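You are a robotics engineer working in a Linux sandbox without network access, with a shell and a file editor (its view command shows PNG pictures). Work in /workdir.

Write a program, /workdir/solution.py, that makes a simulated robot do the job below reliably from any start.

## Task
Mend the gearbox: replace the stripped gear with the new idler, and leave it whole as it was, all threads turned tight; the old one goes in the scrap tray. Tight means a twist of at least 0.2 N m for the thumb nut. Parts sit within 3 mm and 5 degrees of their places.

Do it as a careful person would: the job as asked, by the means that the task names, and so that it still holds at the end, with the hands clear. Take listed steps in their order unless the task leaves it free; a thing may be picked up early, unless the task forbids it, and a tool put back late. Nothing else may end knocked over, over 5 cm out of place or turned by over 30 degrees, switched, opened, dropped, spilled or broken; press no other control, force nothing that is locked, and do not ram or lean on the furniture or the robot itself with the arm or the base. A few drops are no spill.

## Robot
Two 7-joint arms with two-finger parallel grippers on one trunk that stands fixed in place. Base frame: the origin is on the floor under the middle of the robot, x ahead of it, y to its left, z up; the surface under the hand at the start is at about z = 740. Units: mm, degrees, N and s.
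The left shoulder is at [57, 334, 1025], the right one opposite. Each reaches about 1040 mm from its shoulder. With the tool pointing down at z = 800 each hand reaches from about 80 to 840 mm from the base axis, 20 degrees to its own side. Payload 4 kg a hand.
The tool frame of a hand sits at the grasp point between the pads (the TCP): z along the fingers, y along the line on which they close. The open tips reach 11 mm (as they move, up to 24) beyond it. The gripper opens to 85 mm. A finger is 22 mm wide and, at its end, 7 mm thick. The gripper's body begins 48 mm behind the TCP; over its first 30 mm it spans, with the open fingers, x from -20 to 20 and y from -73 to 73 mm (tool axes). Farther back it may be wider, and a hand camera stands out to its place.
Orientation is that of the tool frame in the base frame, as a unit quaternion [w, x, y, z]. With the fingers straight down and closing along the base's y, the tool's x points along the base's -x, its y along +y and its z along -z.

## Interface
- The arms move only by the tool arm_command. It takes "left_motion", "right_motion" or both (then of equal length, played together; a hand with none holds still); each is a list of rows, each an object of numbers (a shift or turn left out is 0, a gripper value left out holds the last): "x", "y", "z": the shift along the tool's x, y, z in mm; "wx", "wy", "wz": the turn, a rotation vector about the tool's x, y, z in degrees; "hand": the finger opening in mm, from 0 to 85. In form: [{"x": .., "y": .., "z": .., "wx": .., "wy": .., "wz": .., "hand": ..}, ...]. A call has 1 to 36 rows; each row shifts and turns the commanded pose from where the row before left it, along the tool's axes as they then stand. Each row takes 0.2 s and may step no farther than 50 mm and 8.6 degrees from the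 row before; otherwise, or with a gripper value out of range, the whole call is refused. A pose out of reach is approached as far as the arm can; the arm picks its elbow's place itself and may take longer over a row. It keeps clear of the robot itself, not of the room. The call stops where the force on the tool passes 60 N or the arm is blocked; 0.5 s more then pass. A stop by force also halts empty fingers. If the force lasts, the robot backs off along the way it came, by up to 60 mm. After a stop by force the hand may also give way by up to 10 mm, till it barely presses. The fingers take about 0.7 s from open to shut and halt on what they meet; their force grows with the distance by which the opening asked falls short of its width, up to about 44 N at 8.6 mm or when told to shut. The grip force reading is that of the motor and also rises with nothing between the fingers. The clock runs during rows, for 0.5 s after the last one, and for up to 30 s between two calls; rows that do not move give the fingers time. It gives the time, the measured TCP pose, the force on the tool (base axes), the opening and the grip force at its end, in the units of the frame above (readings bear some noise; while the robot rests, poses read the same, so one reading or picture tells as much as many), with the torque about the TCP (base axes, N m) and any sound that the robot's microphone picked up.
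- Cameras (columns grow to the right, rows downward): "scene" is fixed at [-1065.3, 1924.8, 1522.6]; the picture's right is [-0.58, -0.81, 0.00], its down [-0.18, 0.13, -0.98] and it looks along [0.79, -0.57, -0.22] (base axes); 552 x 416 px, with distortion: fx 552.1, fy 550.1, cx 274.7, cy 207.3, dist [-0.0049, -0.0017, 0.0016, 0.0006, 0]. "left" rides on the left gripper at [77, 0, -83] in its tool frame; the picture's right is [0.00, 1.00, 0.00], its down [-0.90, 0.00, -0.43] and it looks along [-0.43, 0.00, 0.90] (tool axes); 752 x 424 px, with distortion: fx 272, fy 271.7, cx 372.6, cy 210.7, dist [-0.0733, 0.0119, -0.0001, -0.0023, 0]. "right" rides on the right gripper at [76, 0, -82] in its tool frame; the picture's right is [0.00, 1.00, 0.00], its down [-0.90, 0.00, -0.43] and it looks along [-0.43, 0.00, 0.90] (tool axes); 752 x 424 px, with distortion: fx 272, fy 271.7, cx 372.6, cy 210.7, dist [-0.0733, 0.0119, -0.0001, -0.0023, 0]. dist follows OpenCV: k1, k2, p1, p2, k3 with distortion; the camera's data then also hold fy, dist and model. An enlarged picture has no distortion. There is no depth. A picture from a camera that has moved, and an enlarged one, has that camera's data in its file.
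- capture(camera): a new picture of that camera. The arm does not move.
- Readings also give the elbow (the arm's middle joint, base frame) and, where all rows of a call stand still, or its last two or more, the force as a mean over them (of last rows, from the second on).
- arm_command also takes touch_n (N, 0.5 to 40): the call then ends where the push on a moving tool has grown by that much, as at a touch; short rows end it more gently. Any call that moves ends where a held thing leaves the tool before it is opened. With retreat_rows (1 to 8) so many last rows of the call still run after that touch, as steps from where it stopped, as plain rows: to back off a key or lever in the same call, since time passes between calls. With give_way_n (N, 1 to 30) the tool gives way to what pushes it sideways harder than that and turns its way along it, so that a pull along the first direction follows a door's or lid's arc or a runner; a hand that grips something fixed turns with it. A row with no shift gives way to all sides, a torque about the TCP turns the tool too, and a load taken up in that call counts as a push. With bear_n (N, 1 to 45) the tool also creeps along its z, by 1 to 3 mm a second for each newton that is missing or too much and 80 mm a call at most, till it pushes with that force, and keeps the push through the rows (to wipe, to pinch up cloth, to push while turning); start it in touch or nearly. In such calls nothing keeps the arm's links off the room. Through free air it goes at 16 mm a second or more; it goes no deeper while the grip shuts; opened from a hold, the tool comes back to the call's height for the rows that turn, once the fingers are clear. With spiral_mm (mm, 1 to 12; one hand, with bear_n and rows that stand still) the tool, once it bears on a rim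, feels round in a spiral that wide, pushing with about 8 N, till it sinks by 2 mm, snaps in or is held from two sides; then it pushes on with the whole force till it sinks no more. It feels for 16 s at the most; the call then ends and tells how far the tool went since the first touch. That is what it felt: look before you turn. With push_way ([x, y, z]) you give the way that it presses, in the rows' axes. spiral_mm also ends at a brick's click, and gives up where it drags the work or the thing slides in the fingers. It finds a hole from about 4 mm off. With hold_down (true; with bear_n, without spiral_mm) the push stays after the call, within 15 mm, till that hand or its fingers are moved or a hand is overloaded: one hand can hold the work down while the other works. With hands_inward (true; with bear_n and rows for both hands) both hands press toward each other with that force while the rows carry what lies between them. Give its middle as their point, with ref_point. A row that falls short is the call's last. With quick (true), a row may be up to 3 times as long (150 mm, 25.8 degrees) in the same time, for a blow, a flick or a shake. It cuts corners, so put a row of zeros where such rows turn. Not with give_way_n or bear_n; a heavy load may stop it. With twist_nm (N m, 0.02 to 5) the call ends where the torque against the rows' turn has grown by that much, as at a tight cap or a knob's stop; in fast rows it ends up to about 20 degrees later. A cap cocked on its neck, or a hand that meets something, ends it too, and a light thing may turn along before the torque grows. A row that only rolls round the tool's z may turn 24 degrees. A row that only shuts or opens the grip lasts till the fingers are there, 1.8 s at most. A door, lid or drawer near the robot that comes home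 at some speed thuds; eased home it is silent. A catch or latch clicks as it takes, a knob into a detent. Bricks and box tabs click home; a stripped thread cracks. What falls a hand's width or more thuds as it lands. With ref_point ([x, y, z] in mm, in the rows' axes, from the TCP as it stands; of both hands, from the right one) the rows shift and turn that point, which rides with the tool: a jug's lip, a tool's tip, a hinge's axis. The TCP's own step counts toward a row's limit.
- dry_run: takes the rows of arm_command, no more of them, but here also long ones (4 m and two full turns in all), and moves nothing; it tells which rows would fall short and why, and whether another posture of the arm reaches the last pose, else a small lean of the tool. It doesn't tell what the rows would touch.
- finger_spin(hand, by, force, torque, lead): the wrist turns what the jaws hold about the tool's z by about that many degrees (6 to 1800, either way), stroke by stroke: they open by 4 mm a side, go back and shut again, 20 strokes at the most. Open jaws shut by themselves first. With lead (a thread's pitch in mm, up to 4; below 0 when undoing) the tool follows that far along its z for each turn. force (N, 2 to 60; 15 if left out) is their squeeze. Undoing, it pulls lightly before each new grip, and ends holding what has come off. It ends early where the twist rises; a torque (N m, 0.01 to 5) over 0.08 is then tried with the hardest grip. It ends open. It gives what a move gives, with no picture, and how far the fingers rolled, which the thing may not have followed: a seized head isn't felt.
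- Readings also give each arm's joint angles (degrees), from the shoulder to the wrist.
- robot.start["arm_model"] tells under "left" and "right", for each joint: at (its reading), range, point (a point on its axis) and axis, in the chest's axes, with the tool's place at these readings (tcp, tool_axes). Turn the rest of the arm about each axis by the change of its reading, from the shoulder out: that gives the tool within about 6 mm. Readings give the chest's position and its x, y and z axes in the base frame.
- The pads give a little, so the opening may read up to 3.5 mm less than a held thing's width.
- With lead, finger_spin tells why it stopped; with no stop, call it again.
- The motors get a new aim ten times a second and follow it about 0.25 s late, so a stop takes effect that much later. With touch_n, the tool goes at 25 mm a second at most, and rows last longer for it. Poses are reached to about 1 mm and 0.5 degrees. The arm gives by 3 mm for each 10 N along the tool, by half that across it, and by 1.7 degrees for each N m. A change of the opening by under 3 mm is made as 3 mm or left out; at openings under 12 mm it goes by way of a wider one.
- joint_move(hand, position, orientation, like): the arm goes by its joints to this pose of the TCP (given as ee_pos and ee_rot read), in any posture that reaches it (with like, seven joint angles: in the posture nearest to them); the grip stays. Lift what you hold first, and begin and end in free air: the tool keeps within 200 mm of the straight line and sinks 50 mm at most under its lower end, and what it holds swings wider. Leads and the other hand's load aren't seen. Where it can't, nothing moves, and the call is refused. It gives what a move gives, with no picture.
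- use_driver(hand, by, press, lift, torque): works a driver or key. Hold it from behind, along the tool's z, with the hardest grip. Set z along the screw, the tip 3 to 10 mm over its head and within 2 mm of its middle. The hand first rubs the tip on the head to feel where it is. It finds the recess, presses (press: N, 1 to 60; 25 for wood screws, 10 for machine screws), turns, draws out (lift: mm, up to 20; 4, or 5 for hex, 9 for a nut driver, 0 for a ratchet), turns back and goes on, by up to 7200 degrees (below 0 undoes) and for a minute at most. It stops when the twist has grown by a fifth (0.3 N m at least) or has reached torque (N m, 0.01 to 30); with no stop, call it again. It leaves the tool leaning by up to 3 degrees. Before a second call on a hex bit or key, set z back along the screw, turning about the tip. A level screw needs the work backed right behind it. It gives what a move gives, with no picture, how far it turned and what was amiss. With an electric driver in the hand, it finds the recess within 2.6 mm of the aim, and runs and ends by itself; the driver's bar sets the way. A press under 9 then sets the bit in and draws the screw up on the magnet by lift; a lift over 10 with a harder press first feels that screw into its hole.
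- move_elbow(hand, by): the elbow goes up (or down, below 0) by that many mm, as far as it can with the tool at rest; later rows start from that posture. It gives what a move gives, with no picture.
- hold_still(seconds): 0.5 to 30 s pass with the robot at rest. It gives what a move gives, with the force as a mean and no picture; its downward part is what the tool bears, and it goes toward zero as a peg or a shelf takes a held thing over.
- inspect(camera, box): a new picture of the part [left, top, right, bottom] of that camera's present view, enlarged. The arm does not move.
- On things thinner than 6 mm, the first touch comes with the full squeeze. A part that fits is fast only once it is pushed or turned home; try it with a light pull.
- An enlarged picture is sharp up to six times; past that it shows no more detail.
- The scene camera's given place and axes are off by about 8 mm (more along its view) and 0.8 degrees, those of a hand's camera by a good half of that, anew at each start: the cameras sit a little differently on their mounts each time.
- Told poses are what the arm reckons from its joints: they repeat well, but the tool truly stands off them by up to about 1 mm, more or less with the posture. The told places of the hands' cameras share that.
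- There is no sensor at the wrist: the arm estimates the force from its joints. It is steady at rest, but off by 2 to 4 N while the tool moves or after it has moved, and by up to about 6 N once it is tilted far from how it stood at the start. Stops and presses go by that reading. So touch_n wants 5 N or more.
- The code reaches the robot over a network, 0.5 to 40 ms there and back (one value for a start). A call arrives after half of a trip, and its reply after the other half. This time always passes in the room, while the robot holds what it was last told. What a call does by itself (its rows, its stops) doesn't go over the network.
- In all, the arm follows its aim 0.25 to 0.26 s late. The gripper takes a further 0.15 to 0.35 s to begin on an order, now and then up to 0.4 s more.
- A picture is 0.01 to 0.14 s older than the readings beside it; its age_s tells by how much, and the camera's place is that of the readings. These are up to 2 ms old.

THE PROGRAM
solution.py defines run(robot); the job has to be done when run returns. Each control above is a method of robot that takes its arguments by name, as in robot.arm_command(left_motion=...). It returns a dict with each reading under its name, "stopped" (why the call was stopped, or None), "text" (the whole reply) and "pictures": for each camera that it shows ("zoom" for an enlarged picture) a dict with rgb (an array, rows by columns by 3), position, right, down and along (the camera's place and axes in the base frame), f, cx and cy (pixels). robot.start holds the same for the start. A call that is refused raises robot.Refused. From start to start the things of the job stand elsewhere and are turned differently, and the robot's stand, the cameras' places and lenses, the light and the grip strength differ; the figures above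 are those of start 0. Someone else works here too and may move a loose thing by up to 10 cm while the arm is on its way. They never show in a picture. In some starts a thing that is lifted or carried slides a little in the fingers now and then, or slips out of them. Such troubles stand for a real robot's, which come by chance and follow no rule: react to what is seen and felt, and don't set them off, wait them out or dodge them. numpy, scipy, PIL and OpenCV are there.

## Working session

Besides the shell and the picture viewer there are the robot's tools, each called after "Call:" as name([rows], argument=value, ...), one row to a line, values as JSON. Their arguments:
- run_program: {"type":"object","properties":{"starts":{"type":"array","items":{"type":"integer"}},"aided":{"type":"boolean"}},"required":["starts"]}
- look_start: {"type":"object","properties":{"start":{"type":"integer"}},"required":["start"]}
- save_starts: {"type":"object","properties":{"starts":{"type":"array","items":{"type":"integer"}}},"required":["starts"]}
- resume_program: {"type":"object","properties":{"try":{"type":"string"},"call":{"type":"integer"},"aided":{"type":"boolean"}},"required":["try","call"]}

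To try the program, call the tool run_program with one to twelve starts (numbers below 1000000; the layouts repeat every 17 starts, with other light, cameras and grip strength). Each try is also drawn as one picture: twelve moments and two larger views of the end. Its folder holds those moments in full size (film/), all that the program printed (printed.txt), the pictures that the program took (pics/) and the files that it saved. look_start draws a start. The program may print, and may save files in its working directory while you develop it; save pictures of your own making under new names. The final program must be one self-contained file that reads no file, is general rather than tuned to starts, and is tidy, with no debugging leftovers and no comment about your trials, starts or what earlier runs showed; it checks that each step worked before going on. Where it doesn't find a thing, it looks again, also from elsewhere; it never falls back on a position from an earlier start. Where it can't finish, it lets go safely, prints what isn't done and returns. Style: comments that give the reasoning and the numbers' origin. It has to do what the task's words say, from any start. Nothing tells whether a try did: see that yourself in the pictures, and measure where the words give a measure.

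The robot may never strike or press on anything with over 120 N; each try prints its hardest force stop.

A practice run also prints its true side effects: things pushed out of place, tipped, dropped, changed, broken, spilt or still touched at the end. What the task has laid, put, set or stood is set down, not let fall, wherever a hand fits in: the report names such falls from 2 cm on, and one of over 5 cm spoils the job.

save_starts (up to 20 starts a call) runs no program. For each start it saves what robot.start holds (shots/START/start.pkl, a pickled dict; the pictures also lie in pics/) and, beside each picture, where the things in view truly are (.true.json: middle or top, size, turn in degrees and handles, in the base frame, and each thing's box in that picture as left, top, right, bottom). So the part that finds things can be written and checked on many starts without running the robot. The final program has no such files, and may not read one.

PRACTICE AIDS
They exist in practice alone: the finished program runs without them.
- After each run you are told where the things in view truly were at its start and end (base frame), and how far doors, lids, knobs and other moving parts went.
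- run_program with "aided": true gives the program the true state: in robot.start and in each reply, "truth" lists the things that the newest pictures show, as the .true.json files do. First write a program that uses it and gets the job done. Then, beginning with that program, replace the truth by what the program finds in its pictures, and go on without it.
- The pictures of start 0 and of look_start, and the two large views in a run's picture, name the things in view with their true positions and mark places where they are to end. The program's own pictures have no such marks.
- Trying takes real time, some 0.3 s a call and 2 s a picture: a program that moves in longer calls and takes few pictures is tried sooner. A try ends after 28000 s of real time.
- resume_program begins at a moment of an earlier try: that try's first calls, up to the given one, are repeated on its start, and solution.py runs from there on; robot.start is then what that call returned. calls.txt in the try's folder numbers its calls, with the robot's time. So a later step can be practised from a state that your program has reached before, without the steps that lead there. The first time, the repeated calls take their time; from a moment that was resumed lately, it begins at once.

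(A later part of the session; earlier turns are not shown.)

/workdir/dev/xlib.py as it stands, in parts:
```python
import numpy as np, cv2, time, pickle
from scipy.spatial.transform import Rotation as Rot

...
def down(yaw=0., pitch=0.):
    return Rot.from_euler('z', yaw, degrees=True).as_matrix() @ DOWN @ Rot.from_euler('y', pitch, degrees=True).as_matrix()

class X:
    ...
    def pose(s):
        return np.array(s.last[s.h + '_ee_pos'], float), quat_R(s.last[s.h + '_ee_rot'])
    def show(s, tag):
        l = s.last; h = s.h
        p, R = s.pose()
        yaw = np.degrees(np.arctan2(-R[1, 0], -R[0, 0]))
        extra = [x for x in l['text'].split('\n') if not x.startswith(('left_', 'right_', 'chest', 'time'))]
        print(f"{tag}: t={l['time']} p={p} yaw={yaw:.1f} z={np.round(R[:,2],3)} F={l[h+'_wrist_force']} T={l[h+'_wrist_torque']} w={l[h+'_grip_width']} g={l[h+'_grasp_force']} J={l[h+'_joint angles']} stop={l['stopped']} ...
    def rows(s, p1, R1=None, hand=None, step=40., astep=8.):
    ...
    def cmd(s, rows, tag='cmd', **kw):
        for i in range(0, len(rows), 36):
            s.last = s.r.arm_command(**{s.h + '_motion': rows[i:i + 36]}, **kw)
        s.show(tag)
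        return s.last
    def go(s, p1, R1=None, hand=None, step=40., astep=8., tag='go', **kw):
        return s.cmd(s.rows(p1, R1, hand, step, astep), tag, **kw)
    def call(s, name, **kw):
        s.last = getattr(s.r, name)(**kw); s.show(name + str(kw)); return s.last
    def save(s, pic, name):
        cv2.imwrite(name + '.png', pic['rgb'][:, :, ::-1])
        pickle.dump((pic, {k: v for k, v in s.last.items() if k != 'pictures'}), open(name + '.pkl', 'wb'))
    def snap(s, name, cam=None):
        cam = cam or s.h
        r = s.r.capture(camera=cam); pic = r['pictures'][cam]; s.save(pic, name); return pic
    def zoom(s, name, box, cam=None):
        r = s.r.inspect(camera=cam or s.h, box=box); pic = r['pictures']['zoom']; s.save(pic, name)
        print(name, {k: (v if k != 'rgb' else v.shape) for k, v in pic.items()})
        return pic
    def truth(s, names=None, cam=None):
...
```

Call:
run_program(starts=[0], aided=true)

```text
start 0: the program ran to its end; ended at 226 s after 15 calls; force stops 0; side effects: steer nut a is still touched; picture: runs/003_start0/film.png
truly, at the start (base frame, mm): output gear middle [630.0, 28.0, 778.0], turned -90.0 degrees; idler middle [675.0, 267.0, 751.0], turned 72.0 degrees; gearbox cover middle [630.0, 65.0, 799.0], turned -90.0 degrees; thumb nut middle [630.0, 149.0, 805.0], turned -90.0 degrees; thumb nut middle [630.0, -19.0, 805.0], turned -90.0 degrees; stripped gear middle [630.0, 78.0, 778.0], turned -83.0 degrees; steer scrap top [640.0, -155.0, 744.0], turned -90.0 degrees; scrap tray middle [640.0, -155.0, 752.0], turned -90.0 degrees; drive shoe middle [570.0, 435.0, 759.0], turned -90.0 degrees; sampler barrel middle [655.0, 405.0, 780.0], turned -90.0 degrees; leaflet middle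 [898.0, -7.0, 873.0], turned -75.0 degrees
truly, at the end (base frame, mm): output gear middle [630.0, 28.0, 778.0], turned -90.0 degrees; idler middle [675.0, 267.0, 751.0], turned 72.0 degrees; gearbox cover middle [630.0, 65.0, 799.0], turned -90.0 degrees; thumb nut middle [630.0, 149.0, 816.0], turned 70.0 degrees; thumb nut middle [630.0, -19.0, 805.0], turned -90.0 degrees; stripped gear middle [630.0, 78.0, 778.0], turned -83.0 degrees; steer scrap top [640.0, -155.0, 744.0], turned -90.0 degrees; sampler barrel middle [655.0, 405.0, 780.0], turned -90.0 degrees; scrap tray middle [640.0, -155.0, 752.0], turned -90.0 degrees; drive shoe middle [570.0, 435.0, 759.0], turned -90.0 degrees; leaflet middle [898.0, -7.0, 873.0], turned -75.0 degrees
9.  823. ] yaw=-0.0 z=[ 0.  0. -1.] F=[-0.3, -1.0, 0.1] T=[0.06, 0.15, -0.21] w=45.2 g=0.0 J=[-3.2, 59.9, -47.6, 68.2, 43.1, 69.2, 136.0] stop=None pics=[] ["left joints allow a turn about the tool's z of: [50.0, -360.0]"]
n1z {'position': array([553.4, 148.6, 906.6]), 'right': array([ 0.0016,  1.    , -0.002 ]), 'down': array([ 9.030e-01, -5.000e-04,  4.297e-01]), 'along': array([ 0.4297, -0.0024, -0.903 ]), 'f': 861.4, 'cx': 367.1, 'cy': 33.9, 'age_s': 0.048, 'rgb': (421, 752, 3)}
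finger_spin{'hand': 'left', 'by': -720, 'lead': -1.0, 'force': 30}: t=67.8 p=[629.9 148.5 826.1] yaw=-179.9 z=[-0.008  0.004 -1.   ] F=[0.0, -0.2, -0.7] T=[0.1, -0.11, -0.17] w=38.4 g=0.0 J=[16.8, 51.1, -1.6, 68.3, 1.6, 61.2, -18.7] stop=None pics=[] ['fingers rolled: -720.0', 'strokes: 5']
    T thumb nut [630.0, 149.0, 807.0] -90.0 0 [797.0, 816.0]
    T thumb nut [630.0, -19.0, 805.0] -90.0 0 [795.0, 814.0]
finger_spin{'hand': 'left', 'by': -720, 'lead': -1.0, 'force': 30}: t=142.2 p=[630.3 148.3 828.8] yaw=-179.9 z=[-0.012  0.016 -1.   ] F=[-0.4, -0.2, 0.4] T=[0.07, 0.1, -0.14] w=38.8 g=0.1 J=[17.7, 51.1, -0.4, 67.5, 1.1, 62.3, -18.6] stop=None pics=[] ['fingers rolled: -720.0', 'strokes: 6']
    T thumb nut [630.0, 149.0, 809.0] -90.0 0 [799.0, 818.0]
    T thumb nut [630.0, -19.0, 805.0] -90.0 0 [795.0, 814.0]
finger_spin{'hand': 'left', 'by': -720, 'lead': -1.0, 'force': 30}: t=206.3 p=[630.1 148.5 830.4] yaw=-9.6 z=[-0.011  0.009 -1.   ] F=[0.6, -0.2, 0.2] T=[0.02, 0.31, -0.04] w=38.4 g=0.1 J=[36.1, 55.0, 39.7, 68.8, -33.8, 68.3, -166.7] stop=None pics=[] ['fingers rolled: -710.0', 'strokes: 5']
    T thumb nut [630.0, 149.0, 811.0] -100.0 0 [801.0, 820.0]
    T thumb nut [630.0, -19.0, 805.0] -90.0 0 [795.0, 814.0]
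finger_spin{'hand': 'left', 'by': -720, 'lead': -1.0, 'force': 30}: t=225.6 p=[629.8 148.5 835.8] yaw=-19.3 z=[-0.009  0.008 -1.   ] F=[-1.0, -0.3, -0.8] T=[0.16, -0.34, 0.09] w=26.0 g=43.9 J=[35.3, 54.0, 37.7, 68.7, -31.9, 68.0, -157.9] stop=it has come off its thread and is still held pics=[] ['fingers rolled: -170.0', 'strokes: 2', 'stopped: it has come off its thread and is still held']
    T thumb nut [630.0, 149.0, 816.0] 70.0 2 [806.0, 826.0]
    T thumb nut [630.0, -19.0, 805.0] -90.0 0 [795.0, 814.0]
n2z {'position': array([558.8, 172.8, 920. ]), 'right': array([0.3346, 0.9424, 0.0025]), 'down': array([ 0.8547, -0.3046,  0.4203]), 'along': array([ 0.3968, -0.1385, -0.9074]), 'f': 861.4, 'cx': 367.1, 'cy': 33.9, 'age_s': 0.031, 'rgb': (421, 752, 3)}
```

```bash
cd /workdir; sed -n 2,5p runs/003_start0/printed.txt | cut -c1-300; cat runs/003_start0/calls.txt; python3 -c "
from PIL import Image
im=Image.new('RGB',(1504,848))
for k,n in enumerate(['n0','n1','n1z','n2z']):
    im.paste(Image.open(f'runs/003_start0/{n}.png').rotate(180),(752*(k%2),424*(k//2)))
im.save('/tmp/a.png')"
```

```text
go: t=2.9 p=[630.2 149.6 880.8] yaw=-0.0 z=[ 0.  0. -1.] F=[-1.4, 0.6, -0.4] T=[-0.07, -0.21, -0.28] w=45.2 g=0.0 J=[-3.4, 56.2, -49.8, 64.3, 40.8, 75.9, 138.1] stop=None pics=[] ["left joints allow a turn about the tool's z of: [40.0, -360.0]"]
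go: t=4.9 p=[630.2 148.3 824.6] yaw=-0.0 z=[ 0.  0. -1.] F=[-0.1, -1.0, 0.1] T=[0.11, 0.05, 0.02] w=45.2 g=0.1 J=[-3.1, 59.8, -47.7, 67.9, 43.0, 69.4, 136.1] stop=None pics=[] ["left joints allow a turn about the tool's z of: [50.0, -360.0]"]
go: t=5.6 p=[629.5 149.  823. ] yaw=-0.0 z=[ 0.  0. -1.] F=[-0.3, -1.0, 0.1] T=[0.06, 0.15, -0.21] w=45.2 g=0.0 J=[-3.2, 59.9, -47.6, 68.2, 43.1, 69.2, 136.0] stop=None pics=[] ["left joints allow a turn about the tool's z of: [50.0, -360.0]"]
n1z {'position': array([553.4, 148.6, 906.6]), 'right': array([ 0.0016,  1.    , -0.002 ]), 'down': array([ 9.030e-01, -5.000e-04,  4.297e-01]), 'along': array([ 0.4297, -0.0024, -0.903 ]), 'f': 861.4, 'cx': 367.1, 'cy': 33.9, 'age_s': 0.048, 'rgb': (421, 752, 3)}
1 2.9 s arm_command
2 3.0 s capture
3 4.9 s arm_command
4 5.6 s arm_command
5 5.7 s capture
6 5.7 s inspect
7 67.8 s finger_spin
8 67.8 s capture
9 142.2 s finger_spin
10 142.2 s capture
11 206.3 s finger_spin
12 206.3 s capture
13 225.6 s finger_spin
14 225.7 s capture
15 225.7 s inspect
```

View /tmp/a.png

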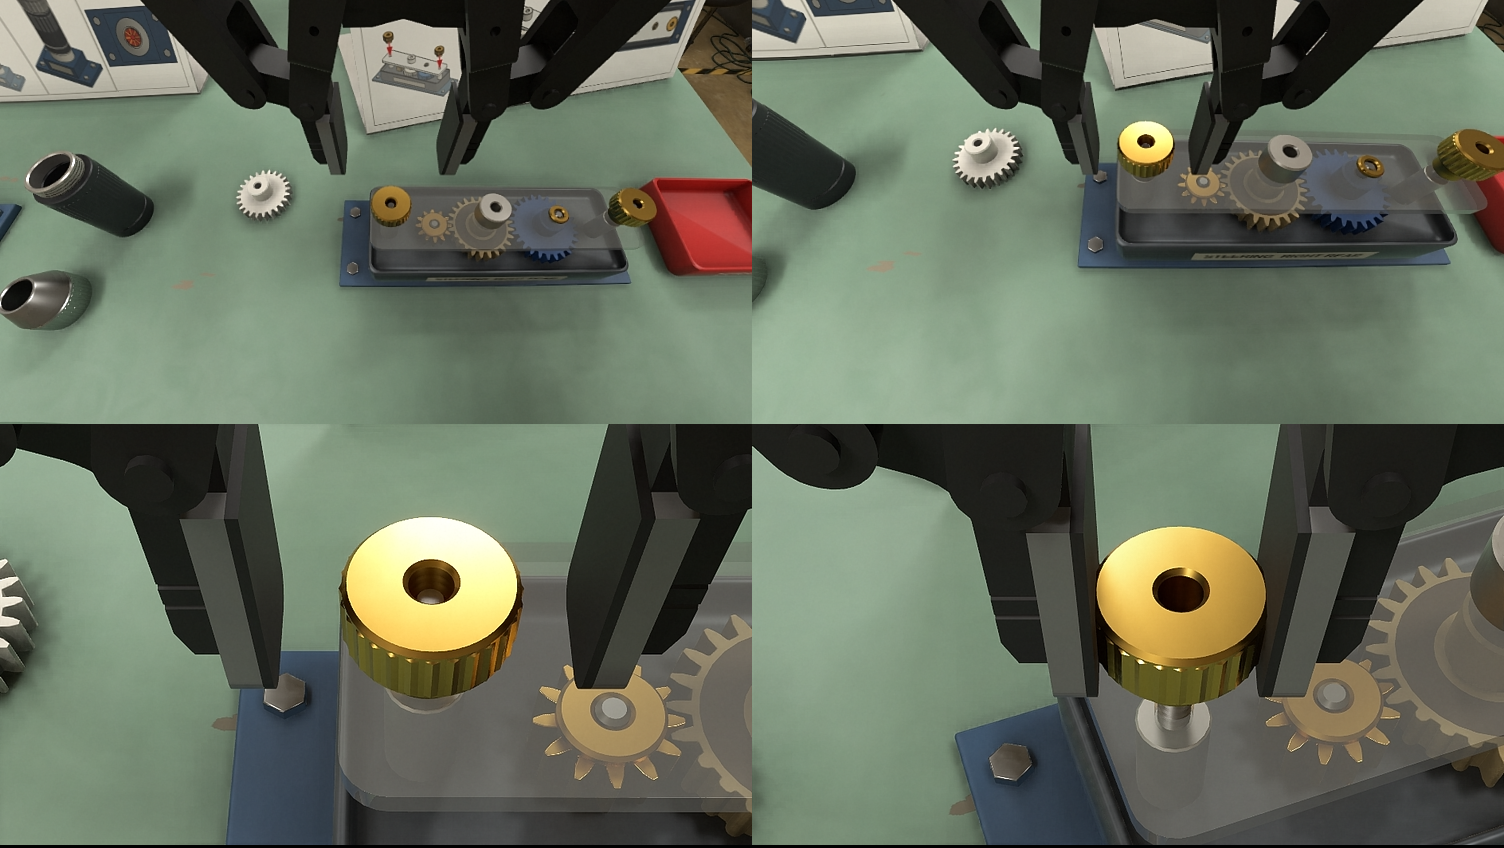

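```bash
cd /workdir && cat > dev/e3.py <<'EOF'
def run(robot):
    x = X(robot, 'left')
    t0 = time.time()
    p, R = x.pose()
    x.go(p + [0, 0, 25], R, step=10)
    x.go([550, 200, 860], down(0), step=30)
    x.snap('h0')
    x.go([550, 200, 778], down(0), step=30)
    x.go([550, 200, 758], down(0), step=2, touch_n=6)
    x.cmd([dict(hand=45)])
    x.go([550, 200, 850], down(0))
    x.truth(['nut'])
    x.go([570, 200, 790], down(0, -45), hand=85)
    x.go([510, 200, 790], down(0, -60), hand=85) if False else None
    x.go([460, 290, 1000], down(0))
    y = X(robot, 'right'); y.last = x.last
    y.go([630, -19, 880], down(0), hand=45)
    y.go([630, -19, 824], down(0), step=20)
    print('real', time.time() - t0)
    for i in range(3):
        y.call('finger_spin', hand='right', by=-1800, lead=-1.0, force=30)
        print('real', time.time() - t0)
        y.truth(['nut'])
        if y.last['right_grip_width'] < 28: break
    p, R = y.pose()
    y.go(p + [0, 0, 25], R, step=10)
    y.go([550, -70, 860], down(0), step=30)
    y.go([550, -70, 778], down(0), step=30)
    y.go([550, -70, 758], down(0), step=2, touch_n=6)
    y.cmd([dict(hand=45)])
    y.go([550, -70, 850], down(0))
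    y.truth(['nut'])
    y.go([500, -200, 1000], down(0))
EOF
sed -i '/down(0, -45)/d;/if False/d' dev/e3.py
cat dev/xlib.py dev/e3.py > solution.py
```

```text
(no output)
```

Call:
resume_program(try="003_start0", call=13, aided=true)

```text
start 0: the program ran to its end; ended at 467 s after 25 calls; force stops 0; side effects: none; picture: runs/004_start0/film.png
truly, at the start (base frame, mm): output gear middle [630.0, 28.0, 778.0], turned -90.0 degrees; idler middle [675.0, 267.0, 751.0], turned 72.0 degrees; gearbox cover middle [630.0, 65.0, 799.0], turned -90.0 degrees; thumb nut middle [630.0, 149.0, 805.0], turned -90.0 degrees; thumb nut middle [630.0, -19.0, 805.0], turned -90.0 degrees; stripped gear middle [630.0, 78.0, 778.0], turned -83.0 degrees; steer scrap top [640.0, -155.0, 744.0], turned -90.0 degrees; scrap tray middle [640.0, -155.0, 752.0], turned -90.0 degrees; drive shoe middle [570.0, 435.0, 759.0], turned -90.0 degrees; sampler barrel middle [655.0, 405.0, 780.0], turned -90.0 degrees; leaflet middle [898.0, -7.0, 873.0], turned -75.0 degrees
truly, at the end (base frame, mm): output gear middle [630.0, 28.0, 778.0], turned -90.0 degrees; idler middle [675.0, 267.0, 751.0], turned 72.0 degrees; gearbox cover middle [630.0, 65.0, 799.0], turned -90.0 degrees; thumb nut middle [550.0, 201.0, 749.0], turned 89.0 degrees; thumb nut middle [630.0, -19.0, 811.0], turned -70.0 degrees; stripped gear middle [630.0, 78.0, 778.0], turned -83.0 degrees; steer scrap top [640.0, -155.0, 744.0], turned -90.0 degrees; scrap tray middle [640.0, -155.0, 752.0], turned -90.0 degrees; drive shoe middle [570.0, 435.0, 759.0], turned -90.0 degrees; sampler barrel middle [655.0, 405.0, 780.0], turned -90.0 degrees
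38.4 g=0.0 J=[16.3, 62.1, -35.2, 51.9, 32.6, 74.0, 155.1] stop=None pics=[] ['fingers rolled: -720.0', 'strokes: 5']
real 222.83257055282593
    T thumb nut [550.0, 201.0, 749.0] 89.0 0 [740.0, 759.0]
    T thumb nut [630.0, -19.0, 811.0] -70.0 0 [801.0, 820.0]
go: t=456.9 p=[629.8 -18.6 855.7] yaw=19.7 z=[ 0.003 -0.008 -1.   ] F=[0.0, -1.6, -0.7] T=[0.16, 0.18, -0.18] w=38.4 g=0.1 J=[16.5, 60.6, -35.6, 50.2, 31.9, 76.9, 155.8] stop=None pics=[] ["right joints allow a turn about the tool's z of: [360.0, -20.0]"]
go: t=458.4 p=[550.7 -71.2 860.2] yaw=0.2 z=[-0.004  0.002 -1.   ] F=[-1.6, -0.2, -0.5] T=[0.1, -0.16, -0.08] w=38.4 g=0.0 J=[10.0, 47.8, -33.7, 77.4, 27.2, 63.0, 132.9] stop=None pics=[] ["right joints allow a turn about the tool's z of: [360.0, -60.0]"]
go: t=459.6 p=[549.3 -69.9 777.9] yaw=0.3 z=[ 0.002  0.    -1.   ] F=[-0.1, -2.2, 0.9] T=[0.29, 0.13, 0.01] w=38.4 g=0.1 J=[11.5, 54.0, -30.6, 81.7, 31.3, 52.7, 129.5] stop=None pics=[] ["right joints allow a turn about the tool's z of: [360.0, -60.0]"]
go: t=462.3 p=[550.  -70.4 762.9] yaw=-0.2 z=[ 0.002 -0.    -1.   ] F=[-0.4, -0.9, 1.2] T=[0.15, 0.14, -0.08] w=38.4 g=0.1 J=[11.7, 55.4, -29.9, 81.9, 31.9, 51.1, 128.7] stop=stopped in row 10 (right hand): the force on the tool changed by as much as was asked; the commanded pose now lies on the row's line, as far along as the tool got pics=[] ["right joints allow a turn about the tool's z of: [360.0, -60.0]", "stopped in row 10 (right hand): the force on the tool changed by as much as was asked; the commanded pose now lies on the row's line, as far along as the tool got"]
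cmd: t=463.3 p=[550.  -70.4 762.9] yaw=-0.2 z=[ 0.002 -0.    -1.   ] F=[-0.2, -0.7, 0.3] T=[0.14, 0.14, -0.08] w=45.6 g=0.0 J=[11.7, 55.4, -29.9, 81.9, 31.9, 51.1, 128.7] stop=None pics=[] ["right joints allow a turn about the tool's z of: [360.0, -60.0]"]
go: t=464.6 p=[550.9 -69.6 850. ] yaw=-0.2 z=[-0.002 -0.004 -1.   ] F=[0.1, -2.0, -2.5] T=[0.3, 0.17, -0.13] w=45.6 g=0.0 J=[10.4, 48.7, -33.6, 77.7, 28.2, 62.1, 131.6] stop=None pics=[] ["right joints allow a turn about the tool's z of: [360.0, -60.0]"]
    T thumb nut [550.0, 201.0, 749.0] 89.0 0 [740.0, 759.0]
    T thumb nut [630.0, -19.0, 811.0] -70.0 0 [801.0, 820.0]
go: t=466.5 p=[ 499.7 -200.1 1000. ] yaw=0.2 z=[-0.     0.004 -1.   ] F=[-0.2, -1.4, 0.5] T=[0.15, 0.16, -0.12] w=45.6 g=0.0 J=[-10.4, 28.3, -41.6, 85.6, 18.9, 73.3, 147.0] stop=None pics=[] ["right joints allow a turn about the tool's z of: [360.0, -70.0]"]
```

```bash
cd /workdir; ls runs; cat runs/004*/printed.txt | sed 's/J=.*stop=/stop=/' | cut -c1-260
```

```text
002_start0
003_start0
004_start0
go: t=227.5 p=[630.2 148.3 859.4] yaw=-19.3 z=[-0.011  0.008 -1.   ] F=[-0.9, -0.5, -0.7] T=[0.01, -0.05, -0.02] w=26.0 g=44.1 stop=None pics=[] ["left joints allow a turn about the tool's z of: [360.0, -20.0]"]
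go: t=228.9 p=[549.3 199.6 860.4] yaw=0.1 z=[ 0.004 -0.006 -1.   ] F=[-0.7, 1.5, -0.9] T=[-0.15, -0.09, -0.06] w=26.0 g=44.0 stop=None pics=[] ["left joints allow a turn about the tool's z of: [360.0, -30.0]"]
go: t=230.1 p=[549.9 200.6 777.7] yaw=0.0 z=[-0.002  0.002 -1.   ] F=[-0.4, -1.0, 0.3] T=[0.02, 0.02, -0.09] w=26.0 g=43.3 stop=None pics=[] ["left joints allow a turn about the tool's z of: [360.0, -30.0]"]
go: t=232.2 p=[550.1 200.2 768.9] yaw=0.0 z=[-0.004  0.004 -1.   ] F=[0.3, -1.6, 1.0] T=[0.08, 0.23, 0.02] w=26.0 g=43.7 stop=stopped in row 8 (left hand): the force on the tool changed by as much as was asked; the commanded pose now lies on the row's line, as
cmd: t=233.3 p=[550.1 200.2 768.9] yaw=0.0 z=[-0.004  0.004 -1.   ] F=[0.6, -1.9, 0.6] T=[0.07, 0.21, 0.01] w=45.6 g=0.1 stop=None pics=[] ["left joints allow a turn about the tool's z of: [360.0, -30.0]"]
go: t=234.5 p=[549.  200.  850.3] yaw=-0.1 z=[ 0.004 -0.002 -1.   ] F=[0.3, 0.1, 0.4] T=[-0.06, -0.01, -0.04] w=45.6 g=0.0 stop=None pics=[] ["left joints allow a turn about the tool's z of: [360.0, -30.0]"]
    T thumb nut [550.0, 201.0, 749.0] 89.0 0 [740.0, 759.0]
    T thumb nut [630.0, -19.0, 805.0] -90.0 0 [795.0, 814.0]
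go: t=236.2 p=[ 460.2  290.1 1000.6] yaw=-0.1 z=[ 0.004 -0.002 -1.   ] F=[-0.8, 0.3, 0.7] T=[-0.05, 0.15, 0.05] w=45.6 g=0.1 stop=None pics=[] ["left joints allow a turn about the tool's z of: [360.0, -50.0]"]
go: t=238.0 p=[630.  -19.6 879.4] yaw=0.1 z=[-0.004  0.002 -1.   ] F=[-0.6, -2.5, 0.7] T=[0.22, 0.09, -0.19] w=45.2 g=0.1 stop=None pics=[] ["right joints allow a turn about the tool's z of: [340.0, -40.0]"]
go: t=239.1 p=[629.9 -18.9 824.2] yaw=-0.5 z=[ 0.006 -0.004 -1.   ] F=[-1.8, 1.2, -0.2] T=[-0.2, -0.07, -0.05] w=45.2 g=0.1 stop=None pics=[] ["right joints allow a turn about the tool's z of: [350.0, -50.0]"]
real 13.166462898254395
finger_spin{'hand': 'right', 'by': -1800, 'lead': -1.0, 'force': 30}: t=312.7 p=[630.  -19.5 827.3] yaw=29.8 z=[ 0.002  0.009 -1.   ] F=[0.4, -2.6, -0.6] T=[0.34, 0.35, -0.19] w=38.8 g=0.1 stop=None pics=[] ['fingers rolled: -750.0', 'strokes: 5']
real 91.285231590271
    T thumb nut [550.0, 201.0, 749.0] 89.0 0 [740.0, 759.0]
    T thumb nut [630.0, -19.0, 807.0] -60.0 0 [798.0, 817.0]
finger_spin{'hand': 'right', 'by': -1800, 'lead': -1.0, 'force': 30}: t=383.4 p=[629.9 -19.7 828.7] yaw=19.8 z=[-0.003  0.004 -1.   ] F=[-0.2, 0.1, -0.5] T=[-0.03, 0.18, -0.17] w=38.4 g=0.0 stop=None pics=[] ['fingers rolled: -710.0', 'strokes: 5']
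real 158.02104902267456
    T thumb nut [550.0, 201.0, 749.0] 89.0 0 [740.0, 759.0]
    T thumb nut [630.0, -19.0, 809.0] -70.0 0 [800.0, 819.0]
finger_spin{'hand': 'right', 'by': -1800, 'lead': -1.0, 'force': 30}: t=455.7 p=[629.6 -18.8 830.7] yaw=19.7 z=[ 0.004 -0.01  -1.   ] F=[-0.5, -2.1, -0.2] T=[0.27, 0.14, -0.13] w=38.4 g=0.0 stop=None pics=[] ['fingers rolled: -720.0', 'strokes: 5']
real 222.83257055282593
    T thumb nut [550.0, 201.0, 749.0] 89.0 0 [740.0, 759.0]
    T thumb nut [630.0, -19.0, 811.0] -70.0 0 [801.0, 820.0]
go: t=456.9 p=[629.8 -18.6 855.7] yaw=19.7 z=[ 0.003 -0.008 -1.   ] F=[0.0, -1.6, -0.7] T=[0.16, 0.18, -0.18] w=38.4 g=0.1 stop=None pics=[] ["right joints allow a turn about the tool's z of: [360.0, -20.0]"]
go: t=458.4 p=[550.7 -71.2 860.2] yaw=0.2 z=[-0.004  0.002 -1.   ] F=[-1.6, -0.2, -0.5] T=[0.1, -0.16, -0.08] w=38.4 g=0.0 stop=None pics=[] ["right joints allow a turn about the tool's z of: [360.0, -60.0]"]
go: t=459.6 p=[549.3 -69.9 777.9] yaw=0.3 z=[ 0.002  0.    -1.   ] F=[-0.1, -2.2, 0.9] T=[0.29, 0.13, 0.01] w=38.4 g=0.1 stop=None pics=[] ["right joints allow a turn about the tool's z of: [360.0, -60.0]"]
go: t=462.3 p=[550.  -70.4 762.9] yaw=-0.2 z=[ 0.002 -0.    -1.   ] F=[-0.4, -0.9, 1.2] T=[0.15, 0.14, -0.08] w=38.4 g=0.1 stop=stopped in row 10 (right hand): the force on the tool changed by as much as was asked; the commanded pose now lies on the row's line
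cmd: t=463.3 p=[550.  -70.4 762.9] yaw=-0.2 z=[ 0.002 -0.    -1.   ] F=[-0.2, -0.7, 0.3] T=[0.14, 0.14, -0.08] w=45.6 g=0.0 stop=None pics=[] ["right joints allow a turn about the tool's z of: [360.0, -60.0]"]
go: t=464.6 p=[550.9 -69.6 850. ] yaw=-0.2 z=[-0.002 -0.004 -1.   ] F=[0.1, -2.0, -2.5] T=[0.3, 0.17, -0.13] w=45.6 g=0.0 stop=None pics=[] ["right joints allow a turn about the tool's z of: [360.0, -60.0]"]
    T thumb nut [550.0, 201.0, 749.0] 89.0 0 [740.0, 759.0]
    T thumb nut [630.0, -19.0, 811.0] -70.0 0 [801.0, 820.0]
go: t=466.5 p=[ 499.7 -200.1 1000. ] yaw=0.2 z=[-0.     0.004 -1.   ] F=[-0.2, -1.4, 0.5] T=[0.15, 0.16, -0.12] w=45.6 g=0.0 stop=None pics=[] ["right joints allow a turn about the tool's z of: [360.0, -70.0]"]
```

```bash
cd /workdir && tail -14 runs/004_start0/calls.txt; python3 - <<'EOF'
import re
s=open('dev/xlib.py').read()
s=s.replace("""if not x.startswith(('left_', 'right_', 'chest', 'time'))]""","""if not x.startswith(('left_', 'right_', 'chest', 'time', 'left joints', 'right joints', 'stopped'))]""")
s=s.replace("""J={l[h+'_joint angles']} stop={l['stopped']} pics={list(l.get('pictures',{}))} {extra}""","""J7={l[h+'_joint angles'][6]} {str(l['stopped'] or '')[:70]} {extra or ''}""")
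s=s.replace("import numpy as np, cv2, time, pickle","import numpy as np, cv2, time, pickle\nnp.set_printoptions(suppress=True, precision=3)")
open('dev/xlib.py','w').write(s)
EOF
cat > dev/e4.py <<'EOF'
def run(robot):
    x = X(robot, 'left'); y = X(robot, 'right')
    t0 = time.time()
    # speed of a roll in free air
    y.cmd([dict(wz=24)] * 12, 'roll+288'); print(y.last['right_joint angles'], time.time() - t0)
    y.cmd([dict(wz=-24)] * 12, 'roll-288'); print(y.last['right_joint angles'], time.time() - t0)
    y.go([630, -19, 880], down(0), hand=45)
    y.go([630, -19, 830], down(0), step=20)
    y.call('finger_spin', hand='right', by=-720, lead=-1.0, force=30)
    y.truth(['nut'])
    p, R = y.pose()
    y.go(p + [0, 0, 25], R, step=10)
    y.go([550, -70, 860], down(0), step=30)
    y.go([550, -70, 778], down(0), step=30)
    y.go([550, -70, 758], down(0), step=2, touch_n=6)
    y.cmd([dict(hand=45)])
    y.go([550, -70, 850], down(0))
    y.truth(['nut'])
    y.go([500, -150, 900], down(-90, -40), hand=85)
    x.last = y.last
    x.go([630, 78, 880], down(0), hand=40)
    x.snap('c0')
    x.zoom('c0z', [250, 130, 500, 270])
    x.go([630, 78, 821], down(0), step=20)
    y.last = x.last
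    y.snap('side0')
    x.cmd([dict(hand=0)])
    x.snap('c1')
    x.go([630, 78, 836], down(0), step=3)
    x.truth(['cover', 'gear'])
    x.go([630, 78, 880], down(0), step=10)
    x.snap('c2')
    y.last = x.last
    y.snap('side1')
    x.truth(['cover', 'gear'])
    x.go([540, 78, 880], down(0), step=20)
    x.go([540, 78, 780], down(0), step=20)
    x.go([540, 78, 760], down(0), step=2, touch_n=6)
    x.cmd([dict(hand=45)])
    x.go([540, 78, 880], down(0), step=20)
    x.truth(['cover', 'gear'])
    x.snap('c3')
    x.go([630, 78, 850], down(0), hand=85)
    x.snap('g0')
    x.zoom('g0z', [270, 170, 470, 290])
    x.go([680, 78, 840], down(0, 10), hand=85)
    x.snap('g1')
    x.zoom('g1z', [240, 60, 480, 230])
    print('real', time.time() - t0)
EOF
cat dev/xlib.py dev/e4.py > solution.py
```

```text
25 312.7 s finger_spin
26 312.7 s capture
27 383.4 s finger_spin
28 383.4 s capture
29 455.7 s finger_spin
30 455.8 s capture
31 456.9 s arm_command
32 458.4 s arm_command
33 459.6 s arm_command
34 462.3 s arm_command
35 463.3 s arm_command
36 464.6 s arm_command
37 464.6 s capture
38 466.5 s arm_command
```

Call:
resume_program(try="004_start0", call=38, aided=true)

```text
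start 0: the program ran to its end; ended at 575 s after 41 calls; force stops 0; side effects: none; picture: runs/005_start0/film.png
truly, at the start (base frame, mm): output gear middle [630.0, 28.0, 778.0], turned -90.0 degrees; idler middle [675.0, 267.0, 751.0], turned 72.0 degrees; gearbox cover middle [630.0, 65.0, 799.0], turned -90.0 degrees; thumb nut middle [630.0, 149.0, 805.0], turned -90.0 degrees; thumb nut middle [630.0, -19.0, 805.0], turned -90.0 degrees; stripped gear middle [630.0, 78.0, 778.0], turned -83.0 degrees; steer scrap top [640.0, -155.0, 744.0], turned -90.0 degrees; scrap tray middle [640.0, -155.0, 752.0], turned -90.0 degrees; drive shoe middle [570.0, 435.0, 759.0], turned -90.0 degrees; sampler barrel middle [655.0, 405.0, 780.0], turned -90.0 degrees; leaflet middle [898.0, -7.0, 873.0], turned -75.0 degrees
truly, at the end (base frame, mm): output gear middle [630.0, 28.0, 778.0], turned -90.0 degrees; idler middle [675.0, 267.0, 751.0], turned 72.0 degrees; gearbox cover middle [630.0, 65.0, 799.0], turned -90.0 degrees; thumb nut middle [550.0, 201.0, 749.0], turned 89.0 degrees; thumb nut middle [630.0, -19.0, 811.0], turned 138.0 degrees; stripped gear middle [630.0, 78.0, 778.0], turned -83.0 degrees; steer scrap top [640.0, -155.0, 744.0], turned -90.0 degrees; scrap tray middle [640.0, -155.0, 752.0], turned -90.0 degrees; leaflet middle [898.0, -7.0, 873.0], turned -75.0 degrees; sampler barrel middle [655.0, 405.0, 780.0], turned -90.0 degrees; drive shoe middle [570.0, 435.0, 759.0], turned -90.0 degrees
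7.0, 790.0]
    T gearbox cover [630.0, 65.0, 799.0] -90.0 0 [790.0, 808.0]
    T stripped gear [630.0, 78.0, 778.0] -83.0 0 [767.0, 790.0]
go: t=555.7 p=[587.5  84.7 884.2] yaw=-0.1 z=[-0.002  0.002 -1.   ] F=[-1.1, 0.4, 0.5] T=[-0.16, -0.01, 0.03] w=0.0 g=30.0 J7=-174.1  ['left hand out of reach, approached as far as the arm can: row 3 (row 3: the arm would meet the other arm; short by 15.0 mm and 0.0 degrees)']
go: t=556.5 p=[587.7  84.9 884.1] yaw=-0.1 z=[-0.002  0.002 -1.   ] F=[-1.1, 0.5, 0.5] T=[-0.16, 0.0, 0.04] w=0.0 g=29.8 J7=-174.2  ['left hand out of reach, approached as far as the arm can: row 1 (row 1: the arm would meet the other arm; short by 19.0 mm and 0.0 degrees)']
go: t=571.0 p=[587.7  84.8 884.1] yaw=-0.1 z=[-0.002  0.002 -1.   ] F=[-1.0, 0.4, 0.7] T=[-0.16, -0.01, 0.05] w=0.0 g=29.6 J7=-174.2  
cmd: t=572.3 p=[587.7  84.8 884.1] yaw=-0.1 z=[-0.002  0.002 -1.   ] F=[-1.0, 0.6, 0.6] T=[-0.2, 0.01, 0.03] w=44.8 g=0.0 J7=-174.2  
go: t=573.1 p=[587.7  84.8 884.1] yaw=-0.1 z=[-0.002  0.002 -1.   ] F=[-1.0, 0.6, 0.6] T=[-0.19, -0.01, 0.05] w=44.8 g=0.1 J7=-174.2  ['left hand out of reach, approached as far as the arm can: row 1 (row 1: the arm would meet the other arm; short by 16.0 mm and 0.0 degrees)']
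    T output gear [630.0, 28.0, 778.0] -90.0 0 [767.0, 790.0]
    T gearbox cover [630.0, 65.0, 799.0] -90.0 0 [790.0, 808.0]
    T stripped gear [630.0, 78.0, 778.0] -83.0 0 [767.0, 790.0]
go: t=574.5 p=[587.7  84.8 884.1] yaw=-0.1 z=[-0.002  0.002 -1.   ] F=[-1.1, 0.5, 0.7] T=[-0.16, -0.02, 0.04] w=84.7 g=0.1 J7=-174.2  ['left hand out of reach, approached as far as the arm can: row 1 (row 1: the arm would meet the other arm; short by 27.0 mm and 0.0 degrees)']
g0z {'position': array([511.6,  84.4, 967.9]), 'right': array([0.003, 1.   , 0.001]), 'down': array([ 0.903, -0.003,  0.428]), 'along': array([ 0.428, -0.   , -0.904]), 'f': 937.2, 'cx': 384.0, 'cy': 142.3, 'age_s': 0.033, 'rgb': (421, 752, 3)}
go: t=575.3 p=[587.7  84.8 884.1] yaw=-0.1 z=[-0.002  0.002 -1.   ] F=[-1.1, 0.5, 0.6] T=[-0.18, -0.03, 0.04] w=84.7 g=0.0 J7=-174.2  ['left hand out of reach, approached as far as the arm can: row 1 (row 1: the arm would meet the other arm; short by 34.0 mm and 3.0 degrees)']
g1z {'position': array([511.6,  84.4, 967.9]), 'right': array([0.003, 1.   , 0.001]), 'down': array([ 0.903, -0.003,  0.428]), 'along': array([ 0.428, -0.   , -0.904]), 'f': 649.5, 'cx': 406.4, 'cy': 373.6, 'age_s': 0.046, 'rgb': (421, 752, 3)}
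real 87.48887181282043
```

```bash
cd /workdir; ls runs; head -8 runs/005*/printed.txt | cut -c1-260
```

```text
002_start0
003_start0
004_start0
005_start0
roll+288: t=471.3 p=[ 500.2 -200.1  999.4] yaw=71.9 z=[ 0.003  0.002 -1.   ] F=[-2.6, -3.0, -2.3] T=[0.52, -0.16, -0.11] w=45.6 g=0.0 J7=-79.2  
[62.0, 48.8, 92.8, 88.6, -49.0, 92.8, -79.2] 2.8916678428649902
roll-288: t=475.8 p=[ 500.5 -200.6  999.9] yaw=0.5 z=[ 0.002  0.    -1.   ] F=[0.0, -1.0, 0.7] T=[0.1, 0.14, -0.15] w=45.6 g=0.1 J7=119.9  
[-24.8, 51.1, -88.6, 85.1, 51.2, 91.9, 119.9] 5.87761378288269
go: t=477.8 p=[629.8 -19.5 879.3] yaw=-0.3 z=[-0.006 -0.002 -1.   ] F=[-0.1, -1.7, -1.6] T=[0.23, 0.15, -0.15] w=45.6 g=0.1 J7=125.6  
go: t=478.9 p=[630.1 -18.2 830.5] yaw=-0.2 z=[ 0.002  0.006 -1.   ] F=[-0.4, -3.0, -1.0] T=[0.48, 0.11, -0.01] w=45.6 g=0.0 J7=123.6  
finger_spin{'hand': 'right', 'by': -720, 'lead': -1.0, 'force': 30}: t=530.4 p=[630.  -19.3 830.4] yaw=-102.9 z=[ 0.003 -0.    -1.   ] F=[-0.9, -3.1, -1.1] T=[0.48, 0.07, -0.13] w=38.4 g=0.2 J7=33.0 it turns too hard, or the strokes slip, at about 0.42 N m ['f
    T thumb nut [550.0, 201.0, 749.0] 89.0 0 [740.0, 759.0]
```

```bash
cd /workdir; cut -c1-330 runs/005*/printed.txt | sed -n 7,26p; cat runs/005*/calls.txt | sed -n 38,50p
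```

```text
finger_spin{'hand': 'right', 'by': -720, 'lead': -1.0, 'force': 30}: t=530.4 p=[630.  -19.3 830.4] yaw=-102.9 z=[ 0.003 -0.    -1.   ] F=[-0.9, -3.1, -1.1] T=[0.48, 0.07, -0.13] w=38.4 g=0.2 J7=33.0 it turns too hard, or the strokes slip, at about 0.42 N m ['fingers rolled: -221.0', 'strokes: 5']
    T thumb nut [550.0, 201.0, 749.0] 89.0 0 [740.0, 759.0]
    T thumb nut [630.0, -19.0, 811.0] 138.0 0 [801.0, 820.0]
go: t=531.6 p=[629.8 -19.7 856.1] yaw=-102.9 z=[ 0.004  0.001 -1.   ] F=[-1.7, -1.2, -0.9] T=[0.14, -0.15, -0.22] w=38.4 g=0.0 J7=33.7  
go: t=534.9 p=[550.2 -69.1 859.8] yaw=-0.3 z=[ 0.006 -0.002 -1.   ] F=[-1.3, -1.8, -1.5] T=[0.3, -0.1, -0.24] w=38.4 g=0.2 J7=119.3  
go: t=536.2 p=[548.9 -70.1 776.9] yaw=0.2 z=[-0.004  0.004 -1.   ] F=[-0.8, -1.8, -0.1] T=[0.24, -0.03, -0.13] w=38.4 g=0.1 J7=116.1  
go: t=538.9 p=[549.7 -70.2 763. ] yaw=0.1 z=[-0.004  0.002 -1.   ] F=[1.2, -1.2, 1.1] T=[0.1, 0.32, -0.03] w=38.4 g=0.2 J7=115.6 stopped in row 10 (right hand): the force on the tool changed by as mu 
cmd: t=539.8 p=[549.7 -70.2 763. ] yaw=0.1 z=[-0.004  0.002 -1.   ] F=[1.2, -1.1, 0.5] T=[0.11, 0.31, -0.02] w=45.6 g=0.1 J7=115.6  
go: t=541.0 p=[550.3 -70.2 850.1] yaw=0.1 z=[ 0.004 -0.002 -1.   ] F=[-0.3, -1.7, 0.4] T=[0.23, 0.13, -0.16] w=45.6 g=0.1 J7=119.3  
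    T thumb nut [550.0, 201.0, 749.0] 89.0 0 [740.0, 759.0]
    T thumb nut [630.0, -19.0, 811.0] 138.0 0 [801.0, 820.0]
go: t=544.1 p=[ 500.5 -148.5  900.1] yaw=-90.3 z=[-0.003 -0.644 -0.765] F=[-5.9, -5.2, -2.1] T=[0.08, -0.58, 0.72] w=85.1 g=0.1 J7=30.2  
go: t=547.1 p=[621.1  90.2 887.3] yaw=-0.1 z=[-0.002  0.002 -1.   ] F=[-0.6, -0.3, 0.5] T=[-0.06, -0.11, 0.17] w=40.5 g=0.0 J7=-175.5  ['left hand out of reach, approached as far as the arm can: row 8 (row 8: the arm would meet the other arm; short by 17.0 mm and 0.0 degrees)']
c0z {'position': array([545.3,  89.6, 970.7]), 'right': array([0.003, 1.   , 0.001]), 'down': array([ 0.904, -0.003,  0.428]), 'along': array([ 0.428, -0.001, -0.904]), 'f': 797.5, 'cx': 367.0, 'cy': 242.6, 'age_s': 0.024, 'rgb': (421, 752, 3)}
go: t=548.0 p=[621.1  90.2 887.3] yaw=-0.1 z=[-0.002  0.002 -1.   ] F=[-0.7, -0.4, 0.5] T=[-0.06, -0.13, 0.18] w=40.5 g=0.1 J7=-175.5  ['left hand out of reach, approached as far as the arm can: row 1 (row 1: the arm would meet the other arm; short by 17.0 mm and 0.0 degrees)']
cmd: t=549.4 p=[620.3  90.8 887.3] yaw=-0.1 z=[-0.002  0.002 -1.   ] F=[-0.4, -0.6, 0.4] T=[-0.03, 0.04, -0.08] w=0.0 g=30.1 J7=-175.4  
go: t=553.6 p=[621.   90.3 886.6] yaw=-0.1 z=[-0.002  0.002 -1.   ] F=[-0.3, -0.2, 0.9] T=[-0.19, 0.01, -0.04] w=0.0 g=29.4 J7=-175.5  
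    T output gear [630.0, 28.0, 778.0] -90.0 0 [767.0, 790.0]
    T gearbox cover [630.0, 65.0, 799.0] -90.0 0 [790.0, 808.0]
    T stripped gear [630.0, 78.0, 778.0] -83.0 0 [767.0, 790.0]
38 466.5 s arm_command
39 471.3 s arm_command
40 475.8 s arm_command
41 477.8 s arm_command
42 478.9 s arm_command
43 530.4 s finger_spin
44 530.4 s capture
45 531.6 s arm_command
46 534.9 s arm_command
47 536.2 s arm_command
48 538.9 s arm_command
49 539.8 s arm_command
50 541.0 s arm_command
```

```bash
cd /workdir && cat > dev/e5.py <<'EOF'
def run(robot):
    T = {}
    for th in robot.start['truth']:
        T.setdefault(th['name'], []).append(th)
    nuts = sorted([np.array(t['centre']) for t in T['thumb nut']], key=lambda c: -c[1])
    x = X(robot, 'left'); y = X(robot, 'right')
    t0 = time.time()
    y.go([380, -450, 1050], down(0))
    x.last = y.last
    n = nuts[0]
    x.go([n[0], n[1], 860], down(0), hand=40)
    for k in range(3): x.cmd([{}], 'zero')
    for k in range(4): x.cmd([dict(x=0.3)], 'x+.3')
    for k in range(4): x.cmd([dict(y=0.3)], 'y+.3')
    for k in range(3):
        x.cmd([dict(z=10)], 'z+10'); x.cmd([dict(z=-10)], 'z-10')
    x.cmd([dict(z=10), {}, {}], 'z+10 00'); x.cmd([dict(z=-10), {}, {}], 'z-10 00')
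    x.cmd([dict(z=2)] * 5, 'z+2x5'); x.cmd([dict(z=-2)] * 5, 'z-2x5')
    x.go([n[0], n[1], 824], down(0), step=10)
    total = 0
    for k in range(10):
        x.cmd([dict(hand=0)], 'shut')
        x.cmd([dict(wz=-24, z=-24 / 360)] * 11, 'undo'); print('   ', x.last['left_joint angles'], x.last['left_elbow'])
        total += 264
        if total > 1900:
            x.cmd([dict(z=-1.5)] * 2 + [{}] * 2, 'pull')
            x.truth(['nut'])
            if x.last['left_wrist_force'][2] > -4: break
            x.cmd([dict(z=1.5)] * 2, 'unpull')
        x.cmd([dict(hand=34)], 'open')
        x.cmd([dict(wz=24)] * 11, 'back'); print('   ', x.last['left_joint angles'], x.last['left_elbow'])
    x.truth(['nut'])
    x.zoom('n2z', [300, 200, 450, 330])
    print('real', time.time() - t0)
EOF
cat dev/xlib.py dev/e5.py > solution.py
```

```text
(no output)
```

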